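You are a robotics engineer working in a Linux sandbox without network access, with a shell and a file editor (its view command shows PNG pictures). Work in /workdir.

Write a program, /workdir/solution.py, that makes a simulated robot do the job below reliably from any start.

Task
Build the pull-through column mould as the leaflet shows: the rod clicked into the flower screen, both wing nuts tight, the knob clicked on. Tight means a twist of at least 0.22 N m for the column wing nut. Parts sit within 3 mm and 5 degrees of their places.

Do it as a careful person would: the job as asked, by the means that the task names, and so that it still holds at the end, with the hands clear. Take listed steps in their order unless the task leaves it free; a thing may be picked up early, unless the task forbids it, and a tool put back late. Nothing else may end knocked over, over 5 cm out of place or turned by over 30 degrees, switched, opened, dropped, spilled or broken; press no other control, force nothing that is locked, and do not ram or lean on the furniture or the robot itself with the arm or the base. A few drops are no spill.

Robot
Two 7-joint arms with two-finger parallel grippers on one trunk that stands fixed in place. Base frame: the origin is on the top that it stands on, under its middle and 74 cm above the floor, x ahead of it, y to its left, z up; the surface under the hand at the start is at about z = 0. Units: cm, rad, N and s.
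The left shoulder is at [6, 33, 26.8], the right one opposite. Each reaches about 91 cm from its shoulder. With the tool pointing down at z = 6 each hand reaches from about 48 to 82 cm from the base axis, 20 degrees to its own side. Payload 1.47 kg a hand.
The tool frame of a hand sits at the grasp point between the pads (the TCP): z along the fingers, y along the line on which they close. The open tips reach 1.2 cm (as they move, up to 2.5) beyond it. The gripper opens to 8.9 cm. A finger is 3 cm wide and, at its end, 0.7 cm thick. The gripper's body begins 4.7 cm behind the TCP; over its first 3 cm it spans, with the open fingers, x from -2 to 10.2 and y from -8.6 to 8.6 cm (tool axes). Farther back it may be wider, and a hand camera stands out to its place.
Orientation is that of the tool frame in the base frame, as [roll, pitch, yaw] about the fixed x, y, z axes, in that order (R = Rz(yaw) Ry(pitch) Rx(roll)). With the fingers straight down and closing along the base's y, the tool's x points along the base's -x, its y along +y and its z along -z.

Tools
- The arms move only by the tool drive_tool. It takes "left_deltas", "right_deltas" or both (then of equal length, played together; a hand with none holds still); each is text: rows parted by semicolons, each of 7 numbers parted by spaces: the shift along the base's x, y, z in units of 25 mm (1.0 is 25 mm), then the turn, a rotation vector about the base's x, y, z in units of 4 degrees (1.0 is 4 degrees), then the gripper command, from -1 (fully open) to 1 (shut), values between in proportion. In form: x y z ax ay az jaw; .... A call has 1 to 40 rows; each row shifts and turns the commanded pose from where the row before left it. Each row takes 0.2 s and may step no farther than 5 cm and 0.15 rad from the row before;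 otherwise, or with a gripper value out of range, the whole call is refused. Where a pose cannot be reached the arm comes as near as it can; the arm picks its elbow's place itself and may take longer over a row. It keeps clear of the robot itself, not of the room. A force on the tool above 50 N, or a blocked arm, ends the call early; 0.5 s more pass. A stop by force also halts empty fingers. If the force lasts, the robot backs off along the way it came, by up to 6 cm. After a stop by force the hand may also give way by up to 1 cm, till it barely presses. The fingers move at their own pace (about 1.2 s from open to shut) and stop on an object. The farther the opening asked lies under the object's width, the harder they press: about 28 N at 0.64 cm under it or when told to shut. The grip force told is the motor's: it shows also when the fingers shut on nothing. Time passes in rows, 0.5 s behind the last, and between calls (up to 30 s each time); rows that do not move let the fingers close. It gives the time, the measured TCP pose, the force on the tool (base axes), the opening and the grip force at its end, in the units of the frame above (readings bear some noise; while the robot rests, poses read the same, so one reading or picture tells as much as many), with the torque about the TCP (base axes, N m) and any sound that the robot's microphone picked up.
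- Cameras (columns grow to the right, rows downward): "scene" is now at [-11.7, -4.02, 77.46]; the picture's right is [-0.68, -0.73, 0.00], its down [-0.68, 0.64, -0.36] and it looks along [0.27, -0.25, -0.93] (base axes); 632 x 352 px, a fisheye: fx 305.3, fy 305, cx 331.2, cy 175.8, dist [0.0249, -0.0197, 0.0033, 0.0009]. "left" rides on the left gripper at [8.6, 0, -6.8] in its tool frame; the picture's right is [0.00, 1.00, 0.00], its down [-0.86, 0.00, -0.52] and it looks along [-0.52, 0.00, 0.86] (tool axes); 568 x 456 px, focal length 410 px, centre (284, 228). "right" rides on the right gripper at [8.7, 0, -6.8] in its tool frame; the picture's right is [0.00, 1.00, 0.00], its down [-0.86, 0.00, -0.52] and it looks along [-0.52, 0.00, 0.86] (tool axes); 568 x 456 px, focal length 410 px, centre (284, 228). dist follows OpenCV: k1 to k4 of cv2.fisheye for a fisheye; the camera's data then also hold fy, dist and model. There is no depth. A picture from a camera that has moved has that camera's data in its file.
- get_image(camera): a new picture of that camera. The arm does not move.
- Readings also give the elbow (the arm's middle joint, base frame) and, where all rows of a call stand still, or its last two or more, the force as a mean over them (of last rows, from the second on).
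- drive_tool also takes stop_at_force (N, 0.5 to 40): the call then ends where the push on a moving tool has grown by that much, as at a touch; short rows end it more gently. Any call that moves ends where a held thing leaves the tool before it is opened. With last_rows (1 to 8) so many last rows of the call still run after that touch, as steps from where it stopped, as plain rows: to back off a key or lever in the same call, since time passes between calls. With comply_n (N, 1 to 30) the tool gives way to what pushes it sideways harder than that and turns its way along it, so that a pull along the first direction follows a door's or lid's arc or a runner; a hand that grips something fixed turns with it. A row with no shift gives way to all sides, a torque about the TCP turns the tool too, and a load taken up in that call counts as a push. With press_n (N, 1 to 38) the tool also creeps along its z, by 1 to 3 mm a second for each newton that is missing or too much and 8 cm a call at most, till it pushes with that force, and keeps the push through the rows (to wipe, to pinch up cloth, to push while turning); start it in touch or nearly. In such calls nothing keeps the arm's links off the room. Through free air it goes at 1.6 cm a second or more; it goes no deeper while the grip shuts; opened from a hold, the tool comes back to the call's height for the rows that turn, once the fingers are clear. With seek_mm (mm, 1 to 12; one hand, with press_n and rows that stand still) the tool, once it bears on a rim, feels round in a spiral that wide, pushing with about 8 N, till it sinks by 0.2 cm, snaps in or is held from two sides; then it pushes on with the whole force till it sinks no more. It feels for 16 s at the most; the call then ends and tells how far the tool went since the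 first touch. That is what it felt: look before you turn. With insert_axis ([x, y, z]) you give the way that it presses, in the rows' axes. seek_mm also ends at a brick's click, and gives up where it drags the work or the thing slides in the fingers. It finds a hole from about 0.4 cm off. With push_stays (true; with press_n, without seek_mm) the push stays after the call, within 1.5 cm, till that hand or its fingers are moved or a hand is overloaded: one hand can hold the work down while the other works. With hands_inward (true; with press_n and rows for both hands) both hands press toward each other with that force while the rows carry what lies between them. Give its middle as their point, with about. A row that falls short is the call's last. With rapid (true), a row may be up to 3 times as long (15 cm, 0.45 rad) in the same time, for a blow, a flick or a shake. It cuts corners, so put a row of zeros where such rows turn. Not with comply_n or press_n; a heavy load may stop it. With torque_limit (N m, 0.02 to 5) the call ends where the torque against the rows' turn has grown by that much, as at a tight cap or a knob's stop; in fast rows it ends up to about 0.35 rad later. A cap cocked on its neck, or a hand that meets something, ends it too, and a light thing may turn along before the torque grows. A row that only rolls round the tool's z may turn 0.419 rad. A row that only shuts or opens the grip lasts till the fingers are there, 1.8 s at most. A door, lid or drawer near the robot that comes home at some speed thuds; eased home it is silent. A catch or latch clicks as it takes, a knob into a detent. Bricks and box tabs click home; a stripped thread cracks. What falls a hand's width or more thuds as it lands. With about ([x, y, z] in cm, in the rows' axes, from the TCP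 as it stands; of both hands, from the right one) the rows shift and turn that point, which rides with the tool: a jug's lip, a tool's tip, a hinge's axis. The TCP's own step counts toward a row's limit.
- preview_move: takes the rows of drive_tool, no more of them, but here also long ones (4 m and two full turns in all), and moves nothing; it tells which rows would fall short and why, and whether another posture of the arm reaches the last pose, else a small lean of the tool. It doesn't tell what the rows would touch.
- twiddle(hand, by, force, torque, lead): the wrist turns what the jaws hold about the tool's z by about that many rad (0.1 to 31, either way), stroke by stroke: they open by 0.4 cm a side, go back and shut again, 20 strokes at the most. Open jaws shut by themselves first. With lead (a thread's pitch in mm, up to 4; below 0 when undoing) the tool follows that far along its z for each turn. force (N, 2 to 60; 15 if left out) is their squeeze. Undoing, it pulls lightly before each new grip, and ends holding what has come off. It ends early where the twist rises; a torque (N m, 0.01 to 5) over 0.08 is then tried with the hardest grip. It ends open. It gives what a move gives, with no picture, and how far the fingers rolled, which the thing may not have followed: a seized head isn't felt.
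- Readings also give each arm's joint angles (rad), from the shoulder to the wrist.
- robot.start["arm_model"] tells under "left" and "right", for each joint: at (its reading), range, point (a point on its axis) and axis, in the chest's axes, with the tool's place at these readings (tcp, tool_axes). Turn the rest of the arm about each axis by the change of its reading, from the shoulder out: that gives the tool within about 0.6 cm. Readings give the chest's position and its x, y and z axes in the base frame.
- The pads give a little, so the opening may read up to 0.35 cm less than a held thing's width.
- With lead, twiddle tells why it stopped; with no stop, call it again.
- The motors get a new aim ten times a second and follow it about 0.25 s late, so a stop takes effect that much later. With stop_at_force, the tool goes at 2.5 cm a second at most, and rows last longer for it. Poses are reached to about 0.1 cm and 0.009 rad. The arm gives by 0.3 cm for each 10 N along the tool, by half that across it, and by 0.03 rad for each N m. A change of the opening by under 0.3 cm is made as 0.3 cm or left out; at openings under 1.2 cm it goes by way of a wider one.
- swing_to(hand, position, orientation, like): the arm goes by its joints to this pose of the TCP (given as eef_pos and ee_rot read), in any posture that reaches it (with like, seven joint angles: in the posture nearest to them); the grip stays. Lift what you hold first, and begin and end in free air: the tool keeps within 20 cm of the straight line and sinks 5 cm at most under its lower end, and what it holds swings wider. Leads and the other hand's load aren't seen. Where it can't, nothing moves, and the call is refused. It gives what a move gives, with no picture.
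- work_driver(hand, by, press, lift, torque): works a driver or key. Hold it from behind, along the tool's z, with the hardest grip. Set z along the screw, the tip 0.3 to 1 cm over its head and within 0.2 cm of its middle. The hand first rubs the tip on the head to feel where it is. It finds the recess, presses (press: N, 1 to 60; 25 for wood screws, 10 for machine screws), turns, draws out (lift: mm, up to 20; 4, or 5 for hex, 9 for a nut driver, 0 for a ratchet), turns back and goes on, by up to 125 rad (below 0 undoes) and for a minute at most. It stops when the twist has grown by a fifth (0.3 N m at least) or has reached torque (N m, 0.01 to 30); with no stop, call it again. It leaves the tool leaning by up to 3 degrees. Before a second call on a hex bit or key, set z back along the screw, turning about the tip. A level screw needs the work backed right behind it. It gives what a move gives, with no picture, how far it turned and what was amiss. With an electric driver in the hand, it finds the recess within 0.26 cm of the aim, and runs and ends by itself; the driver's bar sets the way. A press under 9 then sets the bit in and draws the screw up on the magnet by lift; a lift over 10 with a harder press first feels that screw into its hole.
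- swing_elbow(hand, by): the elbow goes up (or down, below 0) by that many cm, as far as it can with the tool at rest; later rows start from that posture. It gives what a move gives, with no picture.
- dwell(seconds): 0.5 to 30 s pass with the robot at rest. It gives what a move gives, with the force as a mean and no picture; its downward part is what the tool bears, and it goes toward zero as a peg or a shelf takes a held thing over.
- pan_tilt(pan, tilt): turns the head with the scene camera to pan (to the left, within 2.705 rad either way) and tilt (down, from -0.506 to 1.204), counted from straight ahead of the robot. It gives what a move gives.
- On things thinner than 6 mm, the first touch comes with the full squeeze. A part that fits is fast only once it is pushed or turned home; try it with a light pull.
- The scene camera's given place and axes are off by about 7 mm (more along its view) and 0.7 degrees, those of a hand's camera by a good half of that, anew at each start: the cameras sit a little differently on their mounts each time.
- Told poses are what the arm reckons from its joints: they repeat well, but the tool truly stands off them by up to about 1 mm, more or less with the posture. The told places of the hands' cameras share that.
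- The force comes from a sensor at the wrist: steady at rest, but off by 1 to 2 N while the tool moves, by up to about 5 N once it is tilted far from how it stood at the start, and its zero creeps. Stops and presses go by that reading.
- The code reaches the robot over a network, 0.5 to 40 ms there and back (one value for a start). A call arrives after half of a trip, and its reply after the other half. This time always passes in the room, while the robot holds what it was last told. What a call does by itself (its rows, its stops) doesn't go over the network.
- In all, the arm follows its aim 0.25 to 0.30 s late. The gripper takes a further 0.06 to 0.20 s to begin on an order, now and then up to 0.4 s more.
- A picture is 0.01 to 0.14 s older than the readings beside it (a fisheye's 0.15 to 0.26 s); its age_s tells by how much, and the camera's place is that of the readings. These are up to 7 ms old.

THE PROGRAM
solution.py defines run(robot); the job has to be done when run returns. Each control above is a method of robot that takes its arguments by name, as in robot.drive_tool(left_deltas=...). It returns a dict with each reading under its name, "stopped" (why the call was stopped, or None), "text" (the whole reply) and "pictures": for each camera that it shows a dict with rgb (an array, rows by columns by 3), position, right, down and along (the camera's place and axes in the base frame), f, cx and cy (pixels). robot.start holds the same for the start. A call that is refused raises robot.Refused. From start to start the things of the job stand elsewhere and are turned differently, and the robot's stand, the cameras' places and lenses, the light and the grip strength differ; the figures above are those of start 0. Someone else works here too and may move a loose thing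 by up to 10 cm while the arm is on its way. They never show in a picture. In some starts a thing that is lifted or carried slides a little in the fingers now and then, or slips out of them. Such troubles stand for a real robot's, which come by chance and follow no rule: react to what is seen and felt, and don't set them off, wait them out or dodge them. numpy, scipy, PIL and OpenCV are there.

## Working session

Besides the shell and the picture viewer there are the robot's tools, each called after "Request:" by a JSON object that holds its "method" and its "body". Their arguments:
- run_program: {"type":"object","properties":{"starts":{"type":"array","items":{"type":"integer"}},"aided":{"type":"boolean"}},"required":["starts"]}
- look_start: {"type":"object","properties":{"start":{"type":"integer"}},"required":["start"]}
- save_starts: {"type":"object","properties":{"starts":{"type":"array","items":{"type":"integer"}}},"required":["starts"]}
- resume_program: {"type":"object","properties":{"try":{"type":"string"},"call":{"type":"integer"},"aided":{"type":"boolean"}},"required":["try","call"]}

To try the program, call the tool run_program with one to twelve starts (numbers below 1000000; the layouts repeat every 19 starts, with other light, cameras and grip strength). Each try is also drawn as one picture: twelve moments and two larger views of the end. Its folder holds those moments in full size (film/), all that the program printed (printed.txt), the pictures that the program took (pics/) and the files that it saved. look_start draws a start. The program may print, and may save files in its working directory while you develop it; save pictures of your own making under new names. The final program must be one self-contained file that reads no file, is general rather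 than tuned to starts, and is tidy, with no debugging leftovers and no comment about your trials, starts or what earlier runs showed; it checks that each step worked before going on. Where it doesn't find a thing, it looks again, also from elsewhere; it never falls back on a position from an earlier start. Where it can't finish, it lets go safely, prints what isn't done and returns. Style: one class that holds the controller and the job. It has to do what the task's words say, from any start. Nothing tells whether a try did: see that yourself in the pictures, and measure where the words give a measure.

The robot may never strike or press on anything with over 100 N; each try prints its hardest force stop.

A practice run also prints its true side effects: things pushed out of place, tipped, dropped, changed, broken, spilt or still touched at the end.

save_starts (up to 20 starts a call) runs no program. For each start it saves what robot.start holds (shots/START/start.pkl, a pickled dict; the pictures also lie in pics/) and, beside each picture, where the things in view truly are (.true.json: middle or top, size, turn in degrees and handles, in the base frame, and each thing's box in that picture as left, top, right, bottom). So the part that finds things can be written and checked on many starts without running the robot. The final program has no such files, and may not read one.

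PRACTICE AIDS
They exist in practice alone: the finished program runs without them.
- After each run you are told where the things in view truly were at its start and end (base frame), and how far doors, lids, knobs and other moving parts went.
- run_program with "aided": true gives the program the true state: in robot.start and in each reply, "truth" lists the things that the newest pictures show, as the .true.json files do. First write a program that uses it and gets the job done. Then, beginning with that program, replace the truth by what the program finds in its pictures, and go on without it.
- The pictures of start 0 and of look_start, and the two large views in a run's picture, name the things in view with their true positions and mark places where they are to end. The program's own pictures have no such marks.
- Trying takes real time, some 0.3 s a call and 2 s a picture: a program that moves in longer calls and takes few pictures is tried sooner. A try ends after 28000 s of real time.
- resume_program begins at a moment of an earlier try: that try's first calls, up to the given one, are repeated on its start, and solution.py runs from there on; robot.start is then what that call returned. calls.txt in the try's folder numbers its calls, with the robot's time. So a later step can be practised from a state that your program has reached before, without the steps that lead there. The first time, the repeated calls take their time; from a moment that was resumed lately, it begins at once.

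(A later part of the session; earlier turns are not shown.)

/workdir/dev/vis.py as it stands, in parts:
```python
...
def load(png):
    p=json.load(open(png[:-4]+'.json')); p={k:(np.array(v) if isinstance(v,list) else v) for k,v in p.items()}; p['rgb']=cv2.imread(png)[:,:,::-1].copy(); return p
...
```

```bash
cd /workdir && cat src/a_head.py src/c_motion.py
```

```text
"""Builds the pull-through column mould in the order of its leaflet.

Lengths are in cm, forces in N, torques in N m and angles in degrees unless a name says otherwise.
A pose is a 4 x 4 matrix in the base frame. A part's frame sits in the middle of its foot, with z up
and x along its length.
"""
from itertools import product
from types import SimpleNamespace

import cv2
import numpy as np
from scipy import ndimage
from scipy.spatial.transform import Rotation

HANDS = ("right", "left")
PARK_BEARING = {"right": -145.0, "left": 80.0}
WRIST_SPAN = (13.3, 63.5)     # least and greatest distance from a shoulder to its wrist
MAX_ROLL = 150.0              # of the last joint, with a reserve
FULL_OPENING = 8.9
TOOL_DOWN = np.diag([-1.0, 1.0, -1.0])

POST_SPACING = 6.0            # from the middle of the base
POST_TOP = 17.0
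NUT_HOME = 15.0               # the top of the guide bar
NUT_TORQUE = 0.34             # the job asks for 0.22

# width: between the fingers; opening and squeeze: asked of the gripper round it and on it;
# tip: height of the fingertips over its foot; foot: height of the foot where it waits;
# seat: height of the foot in the mould; entry: height of the foot where it first meets the mould.
PARTS = {
    "plug": SimpleNamespace(radius=3.1, height=2.05, width=4.9, opening=7.0, squeeze=3.9,
                            tip=0.7, foot=0.0, seat=1.4, entry=1.9),
    "screen": SimpleNamespace(radius=2.4, height=2.2, width=1.6, opening=3.6, squeeze=0.0,
                              tip=0.7, foot=0.0, seat=3.1, entry=3.5),
    "rod": SimpleNamespace(radius=0.4, height=17.0, width=0.8, opening=3.2, squeeze=0.0,
                           tip=13.4, foot=0.5, seat=3.9, entry=5.3),
    "tube": SimpleNamespace(radius=2.9, height=12.0, width=5.8, opening=7.6, squeeze=4.8,
                            tip=8.2, foot=0.0, seat=1.8, entry=3.5),
    "bar": SimpleNamespace(radius=1.1, height=1.2, width=2.2, opening=4.0, squeeze=0.0,
                           tip=0.25, foot=0.0, seat=13.8, entry=20.8),
    "nut": SimpleNamespace(radius=1.9, height=2.0, width=1.6, opening=3.6, squeeze=0.0,
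                           tip=0.25, foot=0.0, seat=15.6, entry=17.0),
    "knob": SimpleNamespace(radius=1.35, height=2.8, width=2.7, opening=4.6, squeeze=0.0,
                            tip=0.5, foot=0.0, seat=19.3, entry=20.8),
}
TUBE_LEANS = (-35.0, -42.0)   # so that the rod passes between the palm and the camera


def rotation(vector_rad):
    return Rotation.from_rotvec(vector_rad).as_matrix()


def turn_between(a, b):
    """The rotation vector (rad, base axes) that takes the axes of pose a to those of pose b."""
    return Rotation.from_matrix(b[:3, :3] @ a[:3, :3].T).as_rotvec()


def about_z(angle):
    c, s = np.cos(np.radians(angle)), np.sin(np.radians(angle))
    return np.array([[c, -s, 0.0], [s, c, 0.0], [0.0, 0.0, 1.0]])


def about_y(angle):
    c, s = np.cos(np.radians(angle)), np.sin(np.radians(angle))
    return np.array([[c, 0.0, s], [0.0, 1.0, 0.0], [-s, 0.0, c]])


def frame(position=(0.0, 0.0, 0.0), axes=np.eye(3)):
    pose = np.eye(4)
    pose[:3, :3], pose[:3, 3] = axes, position
    return pose


def upright(x, y, z=0.0, yaw=0.0):
    return frame((x, y, z), about_z(yaw))


def inverse(pose):
    return frame(-pose[:3, :3].T @ pose[:3, 3], pose[:3, :3].T)


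def carry(pose, points):
    return np.asarray(points) @ pose[:3, :3].T + pose[:3, 3]


def shifted(pose, x=0.0, y=0.0, z=0.0):
    return frame((x, y, z)) @ pose


def spun(pose, angle):
    """The pose turned about the vertical through its own origin."""
    return frame(pose[:3, 3], about_z(angle) @ pose[:3, :3])


def unit(vectors):
    return vectors / (np.linalg.norm(vectors, axis=-1, keepdims=True) + 1e-12)


def wrap(angle, period=360.0):
    return (angle + period / 2) % period - period / 2


def bearing(vector):
    return np.degrees(np.arctan2(vector[1], vector[0]))


def apart(a, b):
    """The distance between two poses as seen from above."""
    return np.linalg.norm(a[:2, 3] - b[:2, 3])


def tool_axes(heading, lean=0.0):
    """Fingers down with the camera looking towards heading; a lean swings the tips that way too."""
    return about_z(heading) @ about_y(-lean) @ TOOL_DOWN


def tip_reach(opening):
    """How far the fingertips stand beyond the TCP: they swing on links."""
    return np.sqrt(4.2 ** 2 - (opening / 2 - 1.4) ** 2) - 1.7


def ramp(a, b, step=3.0, turn_rad=0.13):
    """Evenly spaced poses from just after a up to b."""
    shift, turn = b[:3, 3] - a[:3, 3], turn_between(a, b)
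    count = int(max(1, np.ceil(np.linalg.norm(shift) / step), np.ceil(np.linalg.norm(turn) / turn_rad)))
    return [frame(a[:3, 3] + shift * t, rotation(turn * t) @ a[:3, :3]) for t in np.arange(1, count + 1) / count]


def hand_boxes(opening):
    """The hand as boxes in the tool frame, mirrored in y: x, y and z limits and a corner radius."""
    y, tip = opening / 2, tip_reach(opening)
    return np.array([
        (-1.5, 1.5, y, y + 0.75, tip - 1.3, tip, 0.0),
        (-1.55, 1.55, y, y + 1.35, tip - 3.8, tip - 1.3, 0.0),
        (-1.55, 1.55, y, y + 2.3, tip - 5.4, tip - 3.8, 0.3),
        (-1.4, 1.4, y, y + 3.3, tip - 6.5, tip - 5.4, 0.6),
        (-0.8, 0.8, y, min(y + 5.0, 8.6), tip - 9.3, tip - 6.5, 0.2),
        (-2.9, 2.9, -5.2, 5.2, -8.0, -4.6, 1.5),
        (-3.4, 3.4, -5.0, 5.0, -12.0, -8.0, 2.2),
        (-3.75, 3.75, -4.6, 4.6, -15.0, -12.0, 3.0),
        (-3.9, 3.9, -3.9, 3.9, -28.0, -15.0, 3.8),
        (-1.1, 1.1, -5.4, 5.4, -17.7, -15.5, 0.0),
        (-5.8, -3.0, -1.7, 1.7, -12.2, -7.7, 0.0),
        (3.0, 8.0, -0.5, 0.5, -13.0, -9.0, 0.0),
        (7.1, 10.9, -1.5, 1.5, -10.3, -6.5, 0.0)])


def clearance(pose, opening, balls):
    """The least gap between the hand at pose and the balls (rows of x, y, z and radius)."""
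    boxes = hand_boxes(opening)
    points = carry(inverse(pose), balls[:, :3])
    points[:, 1] = np.abs(points[:, 1])
    near = np.hypot(points[:, 0], points[:, 1]) < 16.0 + balls[:, 3]
    if not near.any():
        return 5.0
    low, high, corner = boxes[:, 0:6:2], boxes[:, 1:6:2], boxes[:, 6]
    outside = np.maximum(low - points[near, None], points[near, None] - high)
    flat = outside[..., :2] + corner[:, None]
    across = np.linalg.norm(np.maximum(flat, 0), axis=-1) + np.minimum(flat.max(-1), 0) - corner
    along = outside[..., 2]
    gaps = np.hypot(np.maximum(across, 0), np.maximum(along, 0)) + np.minimum(np.maximum(across, along), 0)
    return min(5.0, (gaps.min(1) - balls[near, 3]).min())


def body_balls(kind):
    """Balls that fill a thing, in its own frame."""
    if kind == "base":
        balls = [(x, y, 0.7, 1.0) for x in np.linspace(-7, 7, 8) for y in np.linspace(-4, 4, 5)]
        for x in (-POST_SPACING, POST_SPACING):
            balls += [(x, 0, z, 0.3) for z in np.arange(2.7, POST_TOP)] + [(x, 0, 13.4, 0.6)]
    elif kind == "tube":
        balls = [(*about_z(a)[:2, 0] * 2.4, z, 0.6) for a in range(0, 360, 30) for z in np.linspace(0.5, 11.5, 7)]
    elif kind == "rod":
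        balls = [(0, 0, z, 0.4) for z in np.linspace(0.4, 16.6, 18)]
    elif kind == "rest":
        balls = [(0, 0, 0, 2.4), (0, 0, 2.6, 1.1)]
    elif kind == "bar":
        balls = [(x, y, 0.6, 0.65) for x in np.linspace(-6.8, 6.8, 13) for y in (-0.5, 0.5)]
    elif kind == "nut":
        balls = [(x, 0, 1.0, 1.0) for x in (-1, 0, 1)]
    else:
        part = PARTS[kind]
        size = min(part.height / 2, part.radius)
        balls = [(*about_z(a)[:2, 0] * (part.radius - size), part.height / 2, size) for a in range(0, 360, 45)]
    return np.array(balls, float)


def kind_of(name):
    return name.split()[-1]


class MouldBuilder:
    """Finds the parts with the hand cameras and puts them together, checking every step."""

    def __init__(self, robot):
        self.robot = robot
        self.reading = robot.start
        chest = np.array(robot.start["chest position"])
        self.shoulder = {h: chest + robot.start["arm_model"][h]["point"][0] for h in HANDS}
        self.aim = {h: self.tool(h) for h in HANDS}
        self.opening = {h: FULL_OPENING for h in HANDS}
        self.hand = HANDS[0]      # the one at work; the other is parked
        self.mount = {}           # per hand: where its camera truly sits, seen from its told pose
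        self.poses = {}           # of the things on the table and in the mould
        self.fitted = []          # names of the parts in the mould
        self.clutter = np.zeros((0, 4))
        self.load = None          # what the hand holds: name, and pose in the tool frame
        self.sounds = ""

    # ------------------------------------------------------------------ readings

    def tool(self, hand=None):
        hand = hand or self.hand
        axes = Rotation.from_euler("xyz", self.reading[hand + "_ee_rot"]).as_matrix()
        return frame(self.reading[hand + "_eef_pos"], axes)

    def sense(self, what):
        return np.array(self.reading[f"{self.hand}_{what}"], float)

    def note(self, reading):
        self.reading = reading
        self.sounds += str(reading.get("heard", ""))

    def clicked(self):
        return "snap" in self.sounds or "click" in self.sounds

    # ------------------------------------------------------------------ moving

    def rows(self, hand, steps):
        """Rows for steps, which are poses or openings, with the aim and opening that they end on."""
        aim, opening, rows = self.aim[hand], self.opening[hand], []
        for step in steps:
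            shift = turn = np.zeros(3)
            if np.ndim(step):
                shift, turn = np.round(step[:3, 3] - aim[:3, 3], 2), np.round(turn_between(aim, step), 3)
                aim = frame(aim[:3, 3] + shift, rotation(turn) @ aim[:3, :3])
            else:
                opening = step
            numbers = [*shift / 2.5, *np.degrees(turn) / 4, 1 - 2 * opening / FULL_OPENING]
            rows.append(" ".join(f"{number:.5f}" for number in numbers))
        return {hand + "_deltas": "; ".join(rows)}, aim, opening

    def drive(self, steps, **options):
        """Takes the working hand through the steps; False where it was stopped on the way."""
        hand = self.hand
        for first in range(0, len(steps), 40):
            rows, self.aim[hand], self.opening[hand] = self.rows(hand, steps[first:first + 40])
            self.note(self.robot.drive_tool(**rows, **options))
            if self.reading["stopped"]:
                self.aim[hand] = self.tool()
                return False
        return True

    def move(self, goal, step=3.0, **options):
        return self.drive(ramp(self.aim[self.hand], goal, step), **options)

    def rise(self, height, step=2.0):
        return self.move(shifted(self.aim[self.hand], z=height), step)

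    def grip(self, opening):
        self.drive([opening])

    def rest(self, rows=3):
        """Stands still, which gives a steady force reading."""
        self.drive([self.aim[self.hand]] * rows)

    def arrived(self, goal, slack=0.5):
        """Whether the tool, in free air, is at goal. An aim that it has not reached is given up."""
        tool = self.tool()
        if np.linalg.norm(tool[:3, 3] - goal[:3, 3]) < slack and np.linalg.norm(turn_between(tool, goal)) < 0.04:
            return True
        self.aim[self.hand] = tool
        return False

    def settle(self, goal, point=(0.0, 0.0, 2.0), slack=0.04):
        """Moves to goal and takes up the joints' play, till point (tool frame) is where it should be."""
        self.move(goal, 1.0)
        for _ in range(4):
            miss = carry(goal, point) - carry(self.tool(), point)
            turn = turn_between(self.tool(), goal)
            if np.linalg.norm(miss[:2]) < slack and abs(miss[2]) < 0.1 and np.linalg.norm(turn) < 0.012:
                break
            if np.linalg.norm(turn) < 0.012:
                self.move(shifted(goal, *0.7 * miss))
            else:
                self.move(goal @ inverse(self.tool()) @ goal)
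            self.aim[self.hand] = goal

    def wrist(self, hand, pose):
        """Where the wrist is with the tool at pose, and the roll that this asks of the last joint."""
        along = pose[:3, 2]
        flange = pose[:3, 3] - 24.7 * along
        outward = (flange - self.shoulder[hand]) * (1, 1, 0)
        outward = unit(outward - along * (outward @ along))
        return flange - 7.6 * outward, -bearing(outward @ pose[:3, :2])

    def within_span(self, hand, pose):
        """The pose, drawn towards the shoulder where the arm is too short for it."""
        arm = self.wrist(hand, pose)[0] - self.shoulder[hand]
        longest = np.sqrt(max(WRIST_SPAN[1] ** 2 - arm[2] ** 2, 1.0))
        return shifted(pose, *unit(arm[:2]) * min(0.0, longest - np.linalg.norm(arm[:2])))

    def obstacles(self, without=()):
        """Balls for everything that the hand has to keep off."""
        balls = [self.clutter]
        for name, pose in self.poses.items():
            if name not in without and not (self.load and self.load.name == name):
                body = body_balls(kind_of(name))
                balls.append(np.c_[carry(pose, body[:, :3]), body[:, 3]])
        return np.vstack(balls)

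    def strain(self, hand, pose, opening, balls):
        """How awkward a pose is for a hand; infinite where it is out of reach or in collision."""
        wrist, roll = self.wrist(hand, pose)
        span = np.linalg.norm(wrist - self.shoulder[hand])
        if not WRIST_SPAN[0] < span < WRIST_SPAN[1] or abs(roll) > MAX_ROLL:
            return np.inf
        columns = np.array([(*self.shoulder[h][:2], z, 6.3) for h in HANDS for z in range(0, 30, 4)])
        gap = min(clearance(pose, opening, balls), clearance(pose, opening, columns),
                  np.min(np.linalg.norm(balls[:, :3] - wrist, axis=1) - balls[:, 3], initial=20.0) - 6.5)
        if gap < 0.25:
            return np.inf
        return 4.0 * max(0.0, 2.0 - gap) ** 2 + (roll / 120) ** 4 + 0.5 * max(0.0, span - 58, 16 - span)

    def arc(self, hand, start, goal, height):
        """Poses at one height from over start to over goal, round the shoulder, with the wrist in range."""
        def polar(pose):
            arm = pose[:2, 3] - self.shoulder[hand][:2]
            tilt = np.cross((0, 0, -1), pose[:3, 2])
            tilt = unit(tilt) * np.arctan2(np.linalg.norm(tilt), -pose[2, 2])
            heading = bearing(-rotation(-tilt) @ pose[:3, 0])
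            roll = self.wrist(hand, pose)[1]
            heading = bearing(arm) + 180 - roll + wrap(heading - bearing(arm) - 180 + roll)
            return np.r_[np.linalg.norm(arm), bearing(arm), heading, about_z(-heading) @ tilt]

        a, b = polar(start), polar(goal)
        change = np.abs(b - a)
        count = int(max(change[0] / 3, np.radians(change[1]) * max(a[0], b[0]) / 3, change[2] / 15)) + 2
        poses = []
        for radius, angle, heading, *tilt in np.linspace(a, b, count):
            position = (*self.shoulder[hand][:2] + radius * about_z(angle)[:2, 0], height)
            poses.append(self.within_span(hand, frame(position, about_z(heading) @ rotation(tilt) @ TOOL_DOWN)))
        return poses

    def route(self, hand, start, goal, opening, load=None):
        """Corners of a way from start up, across at a height that clears everything, and down to goal."""
        balls = self.obstacles([load.name] if load else [])
        body = body_balls(kind_of(load.name)) if load else None

        def clear(pose):
            if load:
                gaps = np.linalg.norm(carry(pose @ load.pose, body[:, :3])[:, None] - balls[:, :3], axis=-1)
                if np.min(gaps - body[:, 3:] - balls[:, 3], initial=9.0) < 2.0:
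                    return False
            return clearance(pose, opening, balls) > 2.5

        height = max(start[2, 3], goal[2, 3], 23.0)
        across = self.arc(hand, start, goal, height)
        while height < 44 and not all(clear(pose) for pose in across):
            height += 1.5
            across = self.arc(hand, start, goal, height)

        def column(pose):
            return [self.within_span(hand, p) for p in ramp(pose, shifted(pose, z=height - pose[2, 3]), 5.0)]

        return column(start) + across[1:-1] + column(goal)[::-1] + [goal]

    def travel(self, goal):
        """Takes the working hand to goal over everything that stands on the table."""
        start = self.aim[self.hand]
        corners = [start] + self.route(self.hand, start, goal, float(self.sense("width")), self.load)
        steps = [pose for a, b in zip(corners, corners[1:]) for pose in ramp(a, b, 4.0, 0.14)]
        if not (self.drive(steps) and self.arrived(goal)):
            raise RuntimeError(f"the {self.hand} hand did not get to {np.round(goal[:3, 3], 1)}")

    def in_reach(self, corners):
        """Asks the robot whether the working hand can follow these poses."""
        stride = -(-len(corners) // 39)
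        rows = self.rows(self.hand, corners[:-1:stride] + corners[-1:])[0]
        return "fall short" not in self.robot.preview_move(**rows)["text"]

    def swing(self, angle, radius, height):
        """Swings the working arm, elbow up, to a bearing from its shoulder."""
        hand = self.hand
        goal = frame((*self.shoulder[hand][:2] + radius * about_z(angle)[:2, 0], height), tool_axes(angle + 180))
        first_joint = np.radians(angle) * self.robot.start["arm_model"][hand]["axis"][0][2]
        self.note(self.robot.swing_to(hand=hand, position=goal[:3, 3].tolist(),
                                      orientation=Rotation.from_matrix(goal[:3, :3]).as_euler("xyz").tolist(),
                                      like=[float(first_joint), 0.0, 0.0, 1.7, 0.0, 1.5, 0.0]))
        self.aim[hand] = self.tool()

    def climb(self, height=38.0):
        start = self.aim[self.hand]
        if start[2, 3] < height:
            self.drive([self.within_span(self.hand, pose)
                        for pose in ramp(start, shifted(start, z=height - start[2, 3]))])

    def park(self):
        self.climb()
        self.swing(PARK_BEARING[self.hand], 52.0, 38.0)

    def use(self, hand):
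        """Makes hand the working one and parks the other."""
        if hand != self.hand:
            self.park()
            self.hand = hand
            self.swing(-0.2 * PARK_BEARING[hand], 38.0, 38.0)
```

```bash
cd /workdir && cat src/e_job.py dev/z_aided.py dev/build.sh
```

```text
    # ------------------------------------------------------------------ choosing grips

    def grips(self, name):
        """Ways to take a standing part: the tool's pose in the part's frame, and what it costs."""
        kind = kind_of(name)
        part = PARTS[kind]
        leans = {"tube": TUBE_LEANS, "plug": (0, 10, -10, 18, -18)}.get(kind, (0, 10, -10, 18, -18, 26, -26))
        headings = (0, 180) if kind in ("bar", "nut") else range(0, 360, 15)
        offsets = (0.0, -3.0, 3.0) if kind == "bar" else (0.0,)
        for lean, offset, heading in product(leans, offsets, headings):
            axes = tool_axes(heading, lean)
            tips = np.array([offset, 0, part.tip + 1.5 * abs(np.sin(np.radians(lean)))])
            yield (frame(tips - axes[:, 2] * tip_reach(part.width), axes), (lean, offset, heading),
                   0.3 * abs(lean - leans[0]) + 2.0 * abs(offset))

    def seat(self, name):
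        """Where a part belongs in the mould."""
        x = {"first nut": POST_SPACING, "second nut": -POST_SPACING}.get(name, 0.0)
        return self.poses["base"] @ upright(x, 0, PARTS[kind_of(name)].seat)

    def seat_turns(self, hand, name, grip):
        """The turns of a part on its seat that a hand can make with this grip, as (cost, turn), best first."""
        kind = kind_of(name)
        part = PARTS[kind]
        balls = self.obstacles([name, "plug", "screen", "tube", "bar"] if kind != "plug" else [name])
        balls = balls[balls[:, 2] > 2.0]
        lift = max(2.0, (POST_TOP if kind != "tube" else PARTS["bar"].entry) + 1.5 - part.seat)
        options = []
        for turn in (0, 180) if kind == "bar" else range(0, 360, 15):
            pose = spun(self.seat(name), turn) @ grip
            over = shifted(pose, z=lift)
            if apart(self.within_span(hand, over), over) < 0.01:
                options.append((self.strain(hand, pose, part.width + 1.4, balls), turn))
        return sorted(option for option in options if np.isfinite(option[0]))

    def choose_grip(self, name):
        """Picks the hand and the grip for a part and brings that hand to work."""
        part, pose = PARTS[kind_of(name)], self.poses[name]
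        balls = self.obstacles([name])
        options, placing = [], {}
        for hand, (grip, style, cost) in product(HANDS, self.grips(name)):
            cost += self.strain(hand, pose @ grip, part.opening, balls) + 5.0 * (hand != self.hand)
            if np.isfinite(cost):
                key = (hand, *style[:2], style[2] * bool(style[1]))
                if key not in placing:
                    placing[key] = min(self.seat_turns(hand, name, grip), default=(100.0,))[0]
                options.append((cost + placing[key], hand, grip))
        options.sort(key=lambda option: option[0])
        for hand in dict.fromkeys(option[1] for option in options):
            self.use(hand)
            for grip in [option[2] for option in options if option[1] == hand][:25]:
                if self.in_reach(self.route(hand, self.aim[hand], pose @ grip, part.opening)):
                    return grip
        raise RuntimeError(f"no hand can take the {name} where it is")

    # ------------------------------------------------------------------ handling

    def take(self, name):
        """Picks a part up, looking at it again on the way in case it has been moved."""
        part = PARTS[kind_of(name)]
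        for _ in range(5):
            grip, expected = self.choose_grip(name), self.poses[name]
            hover = part.height - part.tip + 2.0
            self.grip(part.opening)
            self.travel(shifted(expected @ grip, z=hover))
            self.locate(name)
            if apart(self.poses[name], expected) > 1.0 or np.linalg.norm(turn_between(self.poses[name], expected)) > 0.3:
                continue
            goal = self.poses[name] @ grip
            self.move(shifted(goal, z=hover - 1.0))
            if self.move(shifted(goal, z=0.3), 0.5, stop_at_force=6):
                self.settle(goal)
                expected = self.poses[name]
                self.locate(name)
                if apart(self.poses[name], expected) < 0.3:
                    self.grip(part.squeeze)
                    if abs(self.sense("width") - part.width) < 0.45:
                        self.load = SimpleNamespace(name=name, pose=inverse(self.tool()) @ self.poses[name])
                        self.load.pose[1, 3] = 0.0
                        self.rise(4.5, 1.0)
                        return
                    self.grip(part.opening)
            self.move(shifted(goal, z=hover))
        raise RuntimeError(f"could not get hold of the {name}")

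    def check_load(self):
        name = self.load.name
        if self.sense("width") < PARTS[kind_of(name)].width - 0.55:
            self.load = None
            del self.poses[name]
            raise RuntimeError(f"the {name} slipped out of the fingers")

    def over_seat(self, turn, height, miss=(0.0, 0.0)):
        """The tool's pose that holds the load upright at a height over its seat."""
        return shifted(spun(self.seat(self.load.name), turn), *miss, height) @ inverse(self.load.pose)

    def insert(self):
        """Carries the load to the mould and lowers it till it is felt to stand on its seat."""
        name = self.load.name
        part = PARTS[kind_of(name)]
        self.check_load()
        self.locate_load()
        top = max(part.entry, {"tube": PARTS["bar"].entry, "rod": 0.0}.get(name, 13.0)) + 1.5 - part.seat
        for _, turn in self.seat_turns(self.hand, name, inverse(self.load.pose))[:8]:
            if self.in_reach(self.route(self.hand, self.aim[self.hand], self.over_seat(turn, 0), part.width, self.load)):
                break
        else:
            raise RuntimeError(f"the {self.hand} hand cannot bring the {name} to the mould")
        self.travel(self.over_seat(turn, top))
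        self.check_load()
        self.locate_load()
        self.move(self.over_seat(turn, top))
        near = part.entry - part.seat + 0.5
        self.move(self.over_seat(turn, near + 0.5), 0.5, stop_at_force=6)
        for miss in [(0, 0), (0, 0)] + [0.2 * about_z(a)[:2, 0] for a in range(0, 360, 60)]:
            self.check_load()
            self.locate_load()
            self.settle(self.over_seat(turn, near, miss), self.load.pose[:3, 3])
            self.move(self.over_seat(turn, -0.5, miss), 0.2, stop_at_force=5)
            gap = (self.tool() @ self.load.pose)[2, 3] - part.seat
            self.trace("gap", name, gap)
            if gap < 0.2:
                self.poses[name] = spun(self.seat(name), turn)
                return
            self.move(self.over_seat(turn, near + 0.5, miss), 0.5)
        raise RuntimeError(f"the {name} does not go down onto its seat")

    def release(self):
        part = PARTS[kind_of(self.load.name)]
        self.grip(part.width + 1.4)
        self.load = None

    def push(self, force, depth):
        """Pushes straight down, by depth at most, till a click is heard or the force is reached."""
        start = self.aim[self.hand]
        while not self.clicked() and start[2, 3] - self.aim[self.hand][2, 3] < depth:
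            felt = self.sense("force")
            if felt[2] > force:
                break
            goal = shifted(self.aim[self.hand], *np.clip(0.015 * felt[:2], -0.05, 0.05), -0.12)
            self.drive([goal] * 3)
            self.trace("push")
        self.move(shifted(self.aim[self.hand], z=0.03 * max(0.0, self.sense("force")[2])))

    def click_in(self, name):
        """Pushes a part home in the grip, and with the fingertips on its top where the grip is too weak."""
        part = PARTS[name]
        self.push(26.0, 1.3)
        self.release()
        if not self.clicked():
            self.rise(part.height - part.tip + 2.5)
            self.grip(0.0)
            top = self.seat(name)[:3, 3] + (0, 0, part.height + tip_reach(0.0))
            pose = frame(top, tool_axes(bearing(-self.tool()[:3, 0])))
            self.settle(shifted(pose, z=1.0))
            self.move(shifted(pose, z=-0.5), 0.2, stop_at_force=4)
            self.push(30.0, 1.5)
            self.rise(1.5)
        if not self.clicked():
            raise RuntimeError(f"the {name} did not click")

    # ------------------------------------------------------------------ wing nuts

    def nut_station(self, name):
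        """Brings a hand to work that can turn over a nut; gives its pose with the last joint in the middle."""
        position = (*self.seat(name)[:2, 3], NUT_HOME + 0.8 + tip_reach(2.2))
        balls = self.obstacles(self.fitted + [name, "base"])
        options = []
        for hand, bias in product(HANDS, (0, -40, 40)):
            pose = frame(position, tool_axes(bearing(position - self.shoulder[hand]) + 180 + bias))
            cost = max(self.strain(hand, spun(pose, turn), 4.8, balls) for turn in range(-90, 91, 30))
            options.append((cost + 5.0 * (hand != self.hand), hand, pose))
        for _, hand, pose in sorted(options, key=lambda option: option[0]):
            self.use(hand)
            sweep = [spun(pose, turn) for turn in (45, 90, 0, -45, -90)]
            if self.in_reach(self.route(hand, self.aim[hand], pose, 4.8) + sweep):
                return pose
        raise RuntimeError(f"no hand can turn the {name}")

    def run_down(self, name):
        """Spins a nut down its post between loosely shut fingers, which push the wings but cannot drag the post."""
        self.grip(4.8)
        middle = self.nut_station(name)
        wings = wrap(bearing(self.poses[name][:3, 0]) - bearing(middle[:3, 0]), 180)

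        def sweep(a, b, step):
            return [spun(middle, turn) for turn in np.linspace(a, b, int(abs(b - a) / step) + 2)[1:]]

        self.travel(shifted(spun(middle, wings), z=3.0))
        self.locate(name)
        self.move(spun(middle, wings), 0.5, stop_at_force=6)
        self.settle(spun(middle, wings))
        self.grip(2.2)
        for stroke in range(20):
            free = self.drive(sweep(wings, -90, 15), torque_limit=0.11)
            self.trace("stroke", stroke)
            if not free:
                return middle
            self.drive([4.8] + sweep(-90, 90, 22) + [2.2])
            wings = 90
        raise RuntimeError(f"the {name} does not take its thread")

    def twist(self, samples=3):
        """The torque against a clockwise turn, as a mean of several readings."""
        torques = []
        for _ in range(samples):
            self.rest(2)
            torques.append(self.sense("ft_torque")[2])
        return np.mean(torques)

    def tighten(self, name, middle):
        """Turns a snug nut on in small steps, bearing down on it so that the base cannot turn along."""
        self.grip(4.8)
        at = wrap(bearing(self.tool()[:3, 0]) - bearing(middle[:3, 0]))
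        wings = wrap(at + 27 - 30, 180) + 30
        self.drive([spun(middle, turn) for turn in np.linspace(at, wings, 12)])
        self.locate(name)
        self.settle(shifted(spun(middle, wings), z=-0.4))
        zero = self.twist(6)
        bias = self.sense("force")
        self.grip(0.0)
        floor = self.aim[self.hand][2, 3] - 0.3
        torque, turned = 0.0, 0.0
        while torque < NUT_TORQUE and turned < 100:
            felt, aim = self.sense("force") - bias, self.aim[self.hand]
            sink = np.clip(0.02 * (felt[2] - 8.0), max(-0.15, floor - aim[2, 3]), 0.1) if torque > 0.12 else 0.0
            step = np.clip((NUT_TORQUE - torque) / 0.02, 2.0, 6.0)
            self.move(shifted(spun(aim, -step), *np.clip(0.01 * felt[:2], -0.06, 0.06), sink))
            turned += step
            torque = self.twist(2 if torque < 0.2 else 4) - zero
            self.trace("tighten", turned, torque)
        self.move(shifted(spun(self.aim[self.hand], 4.0), z=0.2))
        self.grip(4.8)
        self.rise(3.0)
        self.locate(name)
        if torque < NUT_TORQUE:
            raise RuntimeError(f"the {name} does not come tight")

    # ------------------------------------------------------------------ the job

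    def fit(self, name):
        self.take(name)
        self.sounds = ""
        self.insert()
        if name in ("rod", "knob"):
            self.click_in(name)
        else:
            self.release()
        if kind_of(name) == "nut":
            self.tighten(name, self.run_down(name))
        else:
            self.rise(PARTS[name].height - PARTS[name].tip + 2.0)
            self.locate(name)
        self.fitted.append(name)

    def build(self):
        self.hand = "left"
        self.use("right")
        self.survey()
        self.calibrate()
        for name in ("plug", "screen", "rod", "tube", "bar", "first nut", "second nut", "knob"):
            self.fit(name)
        self.climb()


import pickle, time, traceback
TRUE={'base':'column mould base','plug':'silicone end plug','screen':'flower screen','tube':'mould tube','bar':'guide bar','rod':'pull rod','knob':'pull knob','nut':'column wing nut','rest':'rod rest'}
def true_pose(o):
    if o['tilt']>3: return upright(*o['centre'][:2],o['centre'][2]-o['size'][2]/2,o['yaw'])
    return upright(*o['centre'][:2],o['foot_top_z'][0],o['yaw'])
class Aided(MouldBuilder):
    log=[]; steps=[]
    def note(self,r):
        super().note(r); h=self.hand
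        self.steps.append(dict(t=r['time'],hand=h,tool=self.tool(),aim=self.aim[h],load=self.load and self.load.name,w=r[h+'_width'],g=r[h+'_gripper_force'],F=r[h+'_force'],T=r[h+'_ft_torque'],q=r[h+'_joint angles'],truth=r.get('truth'),heard=r.get('heard'),stopped=r['stopped']))
        if r.get('heard'): print('HEARD',r['heard'],r['time'])
    def trace(self,*a):
        print(f"t={self.reading['time']}",self.hand[0],*[f'{v:.2f}' if isinstance(v,float) else v for v in a],self.sense('eef_pos'),'F',self.sense('force'),'w',self.sense('width'),self.sense('gripper_force'))
    def shot(self,tag,name=None,cam=None):
        r=self.robot.get_image(camera=cam or self.hand); p=r['pictures'][cam or self.hand]
        self.log.append(dict(tag=tag,name=name,hand=cam or self.hand,tool=self.tool(),w=float(self.sense('width')),truth=r['truth'],t=self.reading['time'],load=self.load and self.load.pose.copy(),poses=dict(self.poses)))
        return r['truth']
    def pick(self,truth,name,near):
        c=[o for o in truth if o['name']==TRUE[kind_of(name)]]
        return min(c,key=lambda o:np.linalg.norm(np.array(o['centre'])-near[:3,3])) if c else None
    def survey(self):
        seen={}
        def add(t):
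            for o in t: seen[o['name'],tuple(o['centre'])]=o
        for x,y in ((33,8),(33,-16),(33,-42)):
            arm=np.array([x,y,0])-self.shoulder[self.hand]; R=tool_axes(bearing(arm)+180,-22)
            self.travel(frame(np.array([x,y,52])+unit(arm*(1,1,0))*7-R@[8.65,0,-6.8],R)); add(self.shot('survey'))
        self.note(self.robot.pan_tilt(pan=-0.3,tilt=1.1)); add(self.shot('survey',cam='scene'))
        nuts=['first nut','second nut']; balls=[]
        for o in seen.values():
            k=[k for k,v in TRUE.items() if v==o['name']]
            if k: self.poses[nuts.pop(0) if k[0]=='nut' else k[0]]=true_pose(o)
            elif 'leaflet' in o['name']:
                P=[(x,y,26.5*(1-abs(y)/9.65)) for x in np.linspace(-21,21,18) for y in np.linspace(-9.65,9.65,21)]
                balls+=[(*p,.5) for p in carry(upright(*o['centre'][:2],0,o['yaw']),P)]
            else: balls.append((*o['centre'],1.6))
        self.clutter=np.array(balls); print('survey',list(self.poses))
    def calibrate(self):
        c=self.poses['base'][:3,3]; a=bearing(c-self.shoulder[self.hand])+180
        for roll,z,w in ((-135,24,8.9),(-45,30,0),(45,23,8.9),(135,28,0)):
            self.grip(w); self.travel(frame((c[0],c[1],z),tool_axes(a+roll))); self.shot('calib')
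    def locate(self,name):
        old=self.poses[name]; o=self.pick(self.shot('locate',name),name,old)
        if o is None or apart(true_pose(o),old)>12: print('NOT SEEN',name); self.climb(); o=self.pick(self.shot('search',name)+self.shot('search',name,'scene'),name,old)
        p=true_pose(o); d=wrap(o['yaw']-bearing(old[:3,0]),180) if kind_of(name) in('bar','nut') else 0
        if apart(p,old)>.3: print('MOVED',name,old[:3,3],p[:3,3],'tool',self.tool()[:3,3])
        self.poses[name]=frame(p[:3,3],about_z(d)@old[:3,:3])
    def locate_load(self):
        name=self.load.name; t=self.shot('held',name); old=self.tool()@self.load.pose; o=self.pick(t,name,old)
        b=self.pick(t,'base',old)
        if b: self.poses['base']=true_pose(b)
        if o:
            d=np.array(o['centre'])-carry(old,(0,0,PARTS[kind_of(name)].height/2))
            if np.linalg.norm(d)>.25 or o['tilt']>1: print('SLID',name,self.reading['time'],(d@self.tool()[:3,:3]).round(2),o['tilt'])
            self.load.pose=inverse(self.tool())@shifted(old,*d)
def run(robot):
    m=Aided(robot); t=time.time()
    try: m.build()
    except Exception as e: print('FAIL',repr(e),m.reading['stopped']); print(traceback.format_exc()[-300:] if not isinstance(e,RuntimeError) else '')
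    pickle.dump((m.log,m.steps),open('log.pkl','wb')); print('done',m.fitted,round(time.time()-t))
#!/bin/bash
cd /workdir; cat src/[a-y]_*.py ${1:-src/z_run.py} > solution.py; python3 -m py_compile solution.py
```

```bash
cd /workdir && cat dev/meas.py dev/vis.py dev/mont.py dev/layouts.py; python3 dev/layouts.py | head -60
```

```text
import sys; sys.path.insert(0,'/workdir/dev')
from vis import *
import glob
from scipy.spatial.transform import Rotation as Rot
from scipy.optimize import least_squares
from scipy.ndimage import map_coordinates, gaussian_filter1d
np.set_printoptions(precision=3,suppress=True,linewidth=160)
def corr(pic,c):
    R=np.c_[pic['right'],pic['down'],pic['along']]; R=Rot.from_matrix(R).as_matrix(); q=dict(pic)
    q['position']=pic['position']+R@c[:3]; R2=R@Rot.from_rotvec(np.radians(c[3:6])).as_matrix()
    q['right'],q['down'],q['along']=R2.T; q['f']=pic['f']*(1+(c[6]/100 if len(c)>6 else 0)); return q
def edges(feat,uv,n,k):
    s=np.arange(-k,k+.01,.5); P=uv[:,None]+s[None,:,None]*n[:,None]-0.5
    pr=map_coordinates(feat,[P[...,1],P[...,0]],order=1,mode='nearest')
    g=gaussian_filter1d(pr,1.5,axis=1,order=1)
    i=np.clip(g.argmax(1),1,len(s)-2); r=np.arange(len(i)); a,b,c=g[r,i-1],g[r,i],g[r,i+1]
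    off=s[i]+np.clip(.5*(a-c)/(a-2*b+c-1e-9),-1,1)*.5
    return uv+off[:,None]*n,b
def plate(g):
    L,W,zt,rr,zr=g; P=[];N=[]
    for t in np.linspace(-6.5,6.5,30):
        for sg in(1,-1): P.append([t,sg*W,zt]); N.append([0,sg,0])
    for t in np.linspace(-3.5,3.5,16):
        for sg in(1,-1): P.append([sg*L,t,zt]); N.append([sg,0,0])
    n=len(P)
    for a in np.linspace(0,2*np.pi,48,endpoint=False): P.append([rr*np.cos(a),rr*np.sin(a),zr]); N.append([-np.cos(a),-np.sin(a),0])
    return np.array(P),np.array(N,float),np.arange(len(P))>=n
def calib(pics,b0,verbose=True,geo=(8,5,1.2,3.6,1.6),gs=(1e-3,1,1,1,1),fs=1):
    x=np.r_[np.zeros(7),b0,geo]; x0=x.copy()
    def world(x):
        P,N,ring=plate(x[10:]); R=Rot.from_euler('z',x[9],degrees=True).as_matrix(); return P@R.T+[x[7],x[8],0],N@R.T,ring
    for k in (20,12,5,3,3):
        obs=[]; P,N,ring=world(x)
        for p in pics:
            q=corr(p,x[:7]); uv=proj(q,P); T=proj(q,P+.01*np.cross(N,[0,0,1]))-uv; n=np.c_[T[:,1],-T[:,0]]; n/=np.linalg.norm(n,axis=1)[:,None]
            n*=np.sign(((proj(q,P+.01*N)-uv)*n).sum(1))[:,None]
            e,st=edges(cv2.GaussianBlur(p['rgb'][...,0].astype(np.float32),(0,0),.7),uv,n,k)
            ok=(st>2)&(uv[:,0]>5)&(uv[:,0]<563)&(uv[:,1]>5)&(uv[:,1]<310)&np.where(ring,k<6,((q['position']-P)*N).sum(1)<0)
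            obs.append((ok,e,n))
        def res(x):
            P,_,_=world(x)
            return np.concatenate([((proj(corr(p,x[:7]),P[ok])-e[ok])*n[ok]).sum(1) for p,(ok,e,n) in zip(pics,obs)])
        sig=np.r_[[.4]*3,[.4]*3,fs,5,5,10,gs]
        for it in range(3):
            w=1/np.sqrt(1+(res(x)/(k/8))**2)
            x=least_squares(lambda x:np.r_[res(x)*w,(x-x0)/sig*.5],x).x
    r=res(x)
    if verbose: print('cam',x[:7],'base',x[7:10],'geo',x[10:],'mad',np.median(abs(r)).round(3),len(r))
    return x
if __name__=='__main__':
    fs=sorted(glob.glob('/workdir/runs/005_start0/pics/*left.png')); pics=[load(f) for f in fs[1:]]+[load('/workdir/shots/0/pics/000_left.png')]+[load(f'/workdir/runs/003_start0/pics/{n}_left.png') for n in('020','034')]
    x=calib(pics,[38.9,-21.6,-66]); x=calib(pics,[38.9,-21.6,-66],fs=1e-3); np.save('/tmp/cal0.npy',x)
    a=np.radians(x[9]); u=np.array([np.cos(a),np.sin(a),0]); o=np.r_[x[7:9],0]; Z=[0,0,1]
    c=lambda p:corr(p,x[:7])
    ims=[rect(c(pics[4]),o,u,Z,(4,8),(12,18),s=90,grid=.5,lab=1),rect(c(pics[4]),o,u,Z,(-8,-4),(12,18),s=90,grid=.5,lab=1)]
    def side(p,xy,ur,vr):
        p=c(p); d=np.r_[xy,0]-p['position']; u=np.array([d[1],-d[0],0]); return rect(p,np.r_[xy,0],u/np.linalg.norm(u),Z,ur,vr,s=90,grid=.5,lab=1,gain=1.3)
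    ims.append(side(pics[6],[50.2,-24.6],(-2,2),(-1.5,4.5)))
    ims.append(side(load('/workdir/runs/003_start0/pics/020_left.png'),[38.5,-3.7],(-2,2),(13,19)))
    save(ims)
import numpy as np, cv2, pickle, json
def proj(pic,P):
    d=np.asarray(P,float)-pic['position']; z=d@np.array(pic['along'])
    return np.stack([pic['cx']+pic['f']*(d@np.array(pic['right']))/z, pic['cy']+pic['f']*(d@np.array(pic['down']))/z],-1)
def load(png):
    p=json.load(open(png[:-4]+'.json')); p={k:(np.array(v) if isinstance(v,list) else v) for k,v in p.items()}; p['rgb']=cv2.imread(png)[:,:,::-1].copy(); return p
def rect(pic,o,u,v,ur,vr,s=25,grid=1,gain=1.0,lab=2):
    U,V=np.meshgrid(np.arange(ur[0],ur[1],1/s),np.arange(vr[1],vr[0],-1/s))
    uv=proj(pic,np.array(o)+U[...,None]*np.array(u)+V[...,None]*np.array(v)).astype(np.float32)-0.5
    im=cv2.remap(pic['rgb'],uv[...,0],uv[...,1],cv2.INTER_CUBIC)[:,:,::-1]
    im=np.clip(im*gain,0,255).astype(np.uint8).copy(); g=im.copy()
    if grid:
        for a in np.arange(np.ceil(ur[0]),ur[1],grid):
            x=int(round((a-ur[0])*s)); cv2.line(g,(x,0),(x,9999),(0,0,255) if a==0 else (255,255,0),1)
        for a in np.arange(np.ceil(vr[0]),vr[1],grid):
            y=int(round((vr[1]-a)*s)); cv2.line(g,(0,y),(9999,y),(0,0,255) if a==0 else (255,255,0),1)
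        im=cv2.addWeighted(im,.75,g,.25,0)
        for a in np.arange(np.ceil(ur[0]),ur[1],1):
            if a%lab==0: cv2.putText(im,f'{a:g}',(int((a-ur[0])*s)-5,12),0,.4,(0,255,255))
        for a in np.arange(np.ceil(vr[0]),vr[1],1):
            if a%lab==0: cv2.putText(im,f'{a:g}',(0,int((vr[1]-a)*s)+4),0,.4,(0,255,255))
    return im
def save(ims,cols=None,fn='/workdir/dev/m.png'):
    cols=cols or len(ims); h=max(i.shape[0] for i in ims); w=max(i.shape[1] for i in ims)
    W=np.zeros((h*((len(ims)+cols-1)//cols),w*cols,3),np.uint8)
    for k,i in enumerate(ims): W[h*(k//cols):h*(k//cols)+i.shape[0],w*(k%cols):w*(k%cols)+i.shape[1]]=i if i.ndim==3 else i[...,None]
    cv2.imwrite(fn,W)
import sys,glob
from PIL import Image, ImageDraw
# usage: mont.py cols scale rot files...
cols=int(sys.argv[1]); sc=float(sys.argv[2]); rot=int(sys.argv[3]); fs=sys.argv[4:]
ims=[Image.open(f).convert('RGB').rotate(rot,expand=True) for f in fs]
ims=[i.resize((int(i.width*sc),int(i.height*sc)),Image.LANCZOS) for i in ims]
w=max(i.width for i in ims); h=max(i.height for i in ims)
W=Image.new('RGB',(w*cols,h*((len(ims)+cols-1)//cols)))
for k,i in enumerate(ims):
    ImageDraw.Draw(i).text((2,2),fs[k].split('/')[-1],fill=(255,255,0))
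    W.paste(i,(w*(k%cols),h*(k//cols)))
W.save('/workdir/dev/m.png')
import json,pickle
short={'column mould base':'base','silicone end plug':'plug','flower screen':'scr','mould tube':'tube','guide bar':'bar','pull rod':'rod','pull knob':'knob','column wing nut':'nut','column mould leaflet':'leaf','soap stamp leaflet':'leaf2'}
for s in range(19):
    seen={}
    for c in ['scene','left','right']:
        for o in json.load(open(f'shots/{s}/pics/000_{c}.true.json'))['things']: seen[o['name']]=o
    out=f'{s:2d} '
    for n,k in short.items():
        if n in seen:
            o=seen[n]; out+=f"{k}({o['centre'][0]:.0f},{o['centre'][1]:.0f}"+(f",{o['yaw']:.0f}°" if k in('base','bar') else '')+") "
        else: out+=k+'(-) '
    print(out,[n for n in seen if n not in short and 'letter' not in n and n!='rod rest'])
 0 base(39,-22,-66°) plug(15,-19) scr(24,-10) tube(38,10) bar(40,-39,-5°) rod(38,-4) knob(50,-25) nut(19,-32) leaf(63,-25) leaf2(-)  []
 1 base(37,-22,-94°) plug(12,-20) scr(49,-20) tube(32,11) bar(47,-43,178°) rod(33,-3) knob(48,-13) nut(27,-36) leaf(65,-14) leaf2(57,34)  []
 2 base(32,-9,126°) plug(40,21) scr(32,5) tube(30,16) bar(16,-24,-175°) rod(45,-4) knob(36,-23) nut(15,-6) leaf(64,-12) leaf2(-)  []
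 3 base(32,-8,-12°) plug(28,7) scr(37,3) tube(33,17) bar(34,-28,32°) rod(46,2) knob(45,-12) nut(44,-20) leaf(61,-8) leaf2(57,44)  []
 4 base(13,-14,170°) plug(33,6) scr(39,-19) tube(18,12) bar(37,-39,-165°) rod(33,-3) knob(-) nut(17,-30) leaf(59,-12) leaf2(-)  []
 5 base(40,-27,3°) plug(22,0) scr(40,-15) tube(41,9) bar(17,-17,141°) rod(38,-0) knob(44,-37) nut(33,-39) leaf(65,-22) leaf2(-)  []
 6 base(26,-33,174°) plug(12,-16) scr(34,2) tube(24,2) bar(-) rod(37,-7) knob(40,-39) nut(26,-11) leaf(58,-30) leaf2(52,28)  []
 7 base(40,-20,38°) plug(16,-8) scr(44,8) tube(34,-2) bar(24,-38,-31°) rod(43,-6) knob(34,-33) nut(46,-35) leaf(64,-18) leaf2(57,34)  []
 8 base(34,-27,-108°) plug(10,-11) scr(14,-25) tube(30,4) bar(46,-38,98°) rod(43,-10) knob(16,-18) nut(32,-40) leaf(60,-25) leaf2(52,28)  []
 9 base(20,-9,-100°) plug(35,-22) scr(45,-30) tube(37,15) bar(30,-30,-172°) rod(45,0) knob(46,-12) nut(45,-5) leaf(64,-13) leaf2(-)  []
10 base(33,-34,-81°) plug(26,-4) scr(52,-5) tube(38,-16) bar(13,-53,29°) rod(47,-14) knob(25,-51) nut(20,-34) leaf(63,-32) leaf2(57,24)  []
11 base(30,-7,177°) plug(29,19) scr(19,11) tube(49,-10) bar(30,-21,48°) rod(34,8) knob(43,-28) nut(50,-21) leaf(64,-10) leaf2(-)  []
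12 base(37,-27,-141°) plug(19,-14) scr(20,5) tube(44,-3) bar(22,-28,-78°) rod(34,-10) knob(45,-15) nut(38,-44) leaf(64,-21) leaf2(-)  []
13 base(34,-7,-5°) plug(18,2) scr(34,-27) tube(20,16) bar(40,-22,91°) rod(39,8) knob(16,-13) nut(46,-25) leaf(59,-10) leaf2(-)  []
14 base(17,-8,-153°) plug(19,10) scr(35,12) tube(35,-0) bar(21,-23,176°) rod(44,-4) knob(39,-14) nut(24,-32) leaf(60,-15) leaf2(52,38)  []
15 base(38,-19,-82°) plug(24,5) scr(44,5) tube(35,2) bar(23,-15,-87°) rod(44,-4) knob(43,-48) nut(48,-32) leaf(64,-23) leaf2(-)  []
16 base(36,-9,2°) plug(21,-1) scr(35,5) tube(42,16) bar(56,-31,10°) rod(46,2) knob(43,-20) nut(30,-28) leaf(62,-5) leaf2(-)  []
17 base(44,-34,-79°) plug(36,7) scr(48,-3) tube(29,-5) bar(28,-22,177°) rod(41,-12) knob(15,-24) nut(20,-14) leaf(64,-20) leaf2(57,34)  []
18 base(15,1,3°) plug(17,-15) scr(14,11) tube(39,7) bar(35,-32,-159°) rod(28,-9) knob(15,-24) nut(42,-21) leaf(57,-16) leaf2(-)  []
```

```bash
cd /workdir && tail -20 runs/016_start0/printed.txt; python3 - <<'E'
import pickle,numpy as np
np.set_printoptions(precision=2,suppress=True)
log,steps=pickle.load(open('runs/016_start0/log.pkl','rb'))
for s in steps[-16:]:
    n=[ (o['centre'],o['yaw']) for o in (s['truth'] or []) if 'nut' in o['name']]
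    print(s['t'],s['hand'],s['tool'][:3,3],s['w'],s['F'],s['stopped'],n)
for l in log[-4:]:
    n=[ (o['centre'],o['yaw']) for o in (l['truth'] or []) if 'nut' in o['name']]
    print(l['t'],l['tag'],l['tool'][:3,3],n)
E
ls runs/016_start0 runs/016_start0/pics | head -150
```

```text
t=135.8 l gap rod 0.05 [ 38.66 -21.42  19.92] F [0.2 0.1 1. ] w 0.76 28.0
t=136.9 l push [ 38.67 -21.43  19.91] F [0.5 0.1 2.6] w 0.76 28.2
t=138.1 l push [ 38.67 -21.44  19.91] F [-0.1  0.2  3.9] w 0.76 27.6
t=139.2 l push [ 38.68 -21.46  19.9 ] F [0.  0.4 5.2] w 0.76 27.8
t=140.3 l push [ 38.7  -21.43  19.9 ] F [-0.3  0.3  6.3] w 0.76 28.3
t=141.4 l push [ 38.71 -21.47  19.89] F [0.  0.8 8.4] w 0.76 28.0
t=142.6 l push [ 38.69 -21.47  19.88] F [0.3 0.8 9.4] w 0.76 27.8
t=143.7 l push [ 38.67 -21.48  19.88] F [ 0.3  1.1 10.5] w 0.76 28.0
t=144.9 l push [ 38.69 -21.52  19.88] F [ 0.3  1.3 11.4] w 0.76 27.8
t=146.0 l push [ 38.72 -21.52  19.88] F [ 0.   1.1 12.4] w 0.76 28.3
t=147.1 l push [ 38.74 -21.54  19.85] F [ 0.2  0.8 13.7] w 0.76 28.3
HEARD snap 148.3
t=148.3 l push [ 38.75 -21.58  19.77] F [-0.5  1.8 14.6] w 0.76 26.9
t=182.4 l gap tube -0.02 [ 37.7  -22.13  12.69] F [0.5 0.5 1.2] w 5.73 24.2
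t=226.3 r gap bar -0.04 [ 38.61 -20.92  16.91] F [-0.5  1.3  0.5] w 2.2 28.3
MOVED first nut [ 19.4 -32.5   0. ] [ 19.  -32.8   0. ] tool [ 20.05 -31.7    6.88]
MOVED first nut [ 19.  -32.8   0. ] [ 13.7 -37.6   0. ] tool [ 19.71 -31.98   3.08]
FAIL RuntimeError('no hand can take the first nut where it is') None

done ['plug', 'screen', 'rod', 'tube', 'bar'] 287
209.7 right [ 40.41 -39.16   7.62] 2.2 [-0.6, 0.4, -0.2] None [([28.5, -40.4, 1.0], -168.0), ([19.4, -32.5, 1.0], -132.0)]
215.3 right [ 38.59 -20.83  25.45] 2.2 [-0.4, 1.3, -0.4] None [([28.5, -40.4, 1.0], -168.0), ([19.4, -32.5, 1.0], -132.0)]
216.0 right [ 38.58 -20.84  25.32] 2.2 [-0.5, 1.1, -0.6] None [([28.5, -40.4, 1.0], -168.0)]
216.8 right [ 38.55 -20.95  24.85] 2.2 [-0.2, 1.4, -0.5] None [([28.5, -40.4, 1.0], -168.0)]
217.5 right [ 38.58 -20.93  24.47] 2.2 [-0.4, 1.3, -0.4] None [([28.5, -40.4, 1.0], -168.0)]
226.3 right [ 38.61 -20.92  16.91] 2.2 [-0.5, 1.3, 0.5] stopped in row 40 (right hand): the force on the tool changed by as much as was asked; the commanded pose now lies on the row's line, as far along as the tool got [([28.5, -40.4, 1.0], -168.0)]
227.4 right [ 38.61 -20.92  16.9 ] 3.56 [-0.3, 1.1, -0.1] None [([28.5, -40.4, 1.0], -168.0)]
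228.3 right [ 38.53 -20.89  19.84] 3.56 [-0.3, 1.2, 0.1] None [([28.5, -40.4, 1.0], -168.0)]
229.1 right [ 38.55 -20.91  19.83] 3.56 [-0.4, 1.1, 0.1] None [([28.5, -40.4, 1.0], -168.0)]
234.9 right [ 20.05 -31.7    6.88] 3.56 [-0.5, 1.4, 0.4] None [([28.5, -40.4, 1.0], -168.0)]
235.6 right [ 19.61 -32.     5.91] 3.56 [-0.6, 1.5, 0.2] None [([28.5, -40.4, 1.0], -168.0), ([13.7, -37.6, 1.0], -108.0)]
237.2 right [ 19.66 -32.04   3.41] 3.56 [-0.5, 1.7, 0.5] None [([28.5, -40.4, 1.0], -168.0), ([13.7, -37.6, 1.0], -108.0)]
237.9 right [ 19.65 -32.02   3.14] 3.56 [-0.6, 1.5, 0.2] None [([28.5, -40.4, 1.0], -168.0), ([13.7, -37.6, 1.0], -108.0)]
238.6 right [ 19.74 -32.05   3.16] 3.56 [-0.5, 1.6, 0.4] None [([28.5, -40.4, 1.0], -168.0), ([13.7, -37.6, 1.0], -108.0)]
239.5 right [ 19.71 -31.98   3.08] 3.56 [-0.4, 1.5, 0.3] None [([28.5, -40.4, 1.0], -168.0), ([13.7, -37.6, 1.0], -108.0)]
240.5 right [ 19.7  -31.96   6.88] 3.56 [-0.4, 1.6, 0.3] None [([28.5, -40.4, 1.0], -168.0), ([13.7, -37.6, 1.0], -108.0)]
216.8 held [ 38.55 -20.95  24.85] [([28.5, -40.4, 1.0], -168.0)]
228.3 locate [ 38.53 -20.89  19.84] [([28.5, -40.4, 1.0], -168.0)]
234.9 locate [ 20.05 -31.7    6.88] [([28.5, -40.4, 1.0], -168.0), ([19.0, -32.8, 1.0], -132.0)]
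239.5 locate [ 19.71 -31.98   3.08] [([28.5, -40.4, 1.0], -168.0), ([13.7, -37.6, 1.0], -108.0)]
runs/016_start0:
calls.txt
film
film.png
log.pkl
pics
printed.txt
solution.py

runs/016_start0/pics:
000_left.json
000_left.png
000_right.json
000_right.png
000_scene.json
000_scene.png
007_right.json
007_right.png
009_right.json
009_right.png
012_right.json
012_right.png
014_scene.json
014_scene.png
018_right.json
018_right.png
022_right.json
022_right.png
026_right.json
026_right.png
030_right.json
030_right.png
039_left.json
039_left.png
048_left.json
048_left.png
051_left.json
051_left.png
055_left.json
055_left.png
059_left.json
059_left.png
065_left.json
065_left.png
070_left.json
070_left.png
076_left.json
076_left.png
080_left.json
080_left.png
083_left.json
083_left.png
087_left.json
087_left.png
097_left.json
097_left.png
101_left.json
101_left.png
109_left.json
109_left.png
112_left.json
112_left.png
116_left.json
116_left.png
119_left.json
119_left.png
139_left.json
139_left.png
144_left.json
144_left.png
150_left.json
150_left.png
153_left.json
153_left.png
156_left.json
156_left.png
160_left.json
160_left.png
166_left.json
166_left.png
174_right.json
174_right.png
183_right.json
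183_right.png
186_right.json
186_right.png
190_right.json
190_right.png
193_right.json
193_right.png
199_right.json
199_right.png
203_right.json
203_right.png
210_right.json
210_right.png
```

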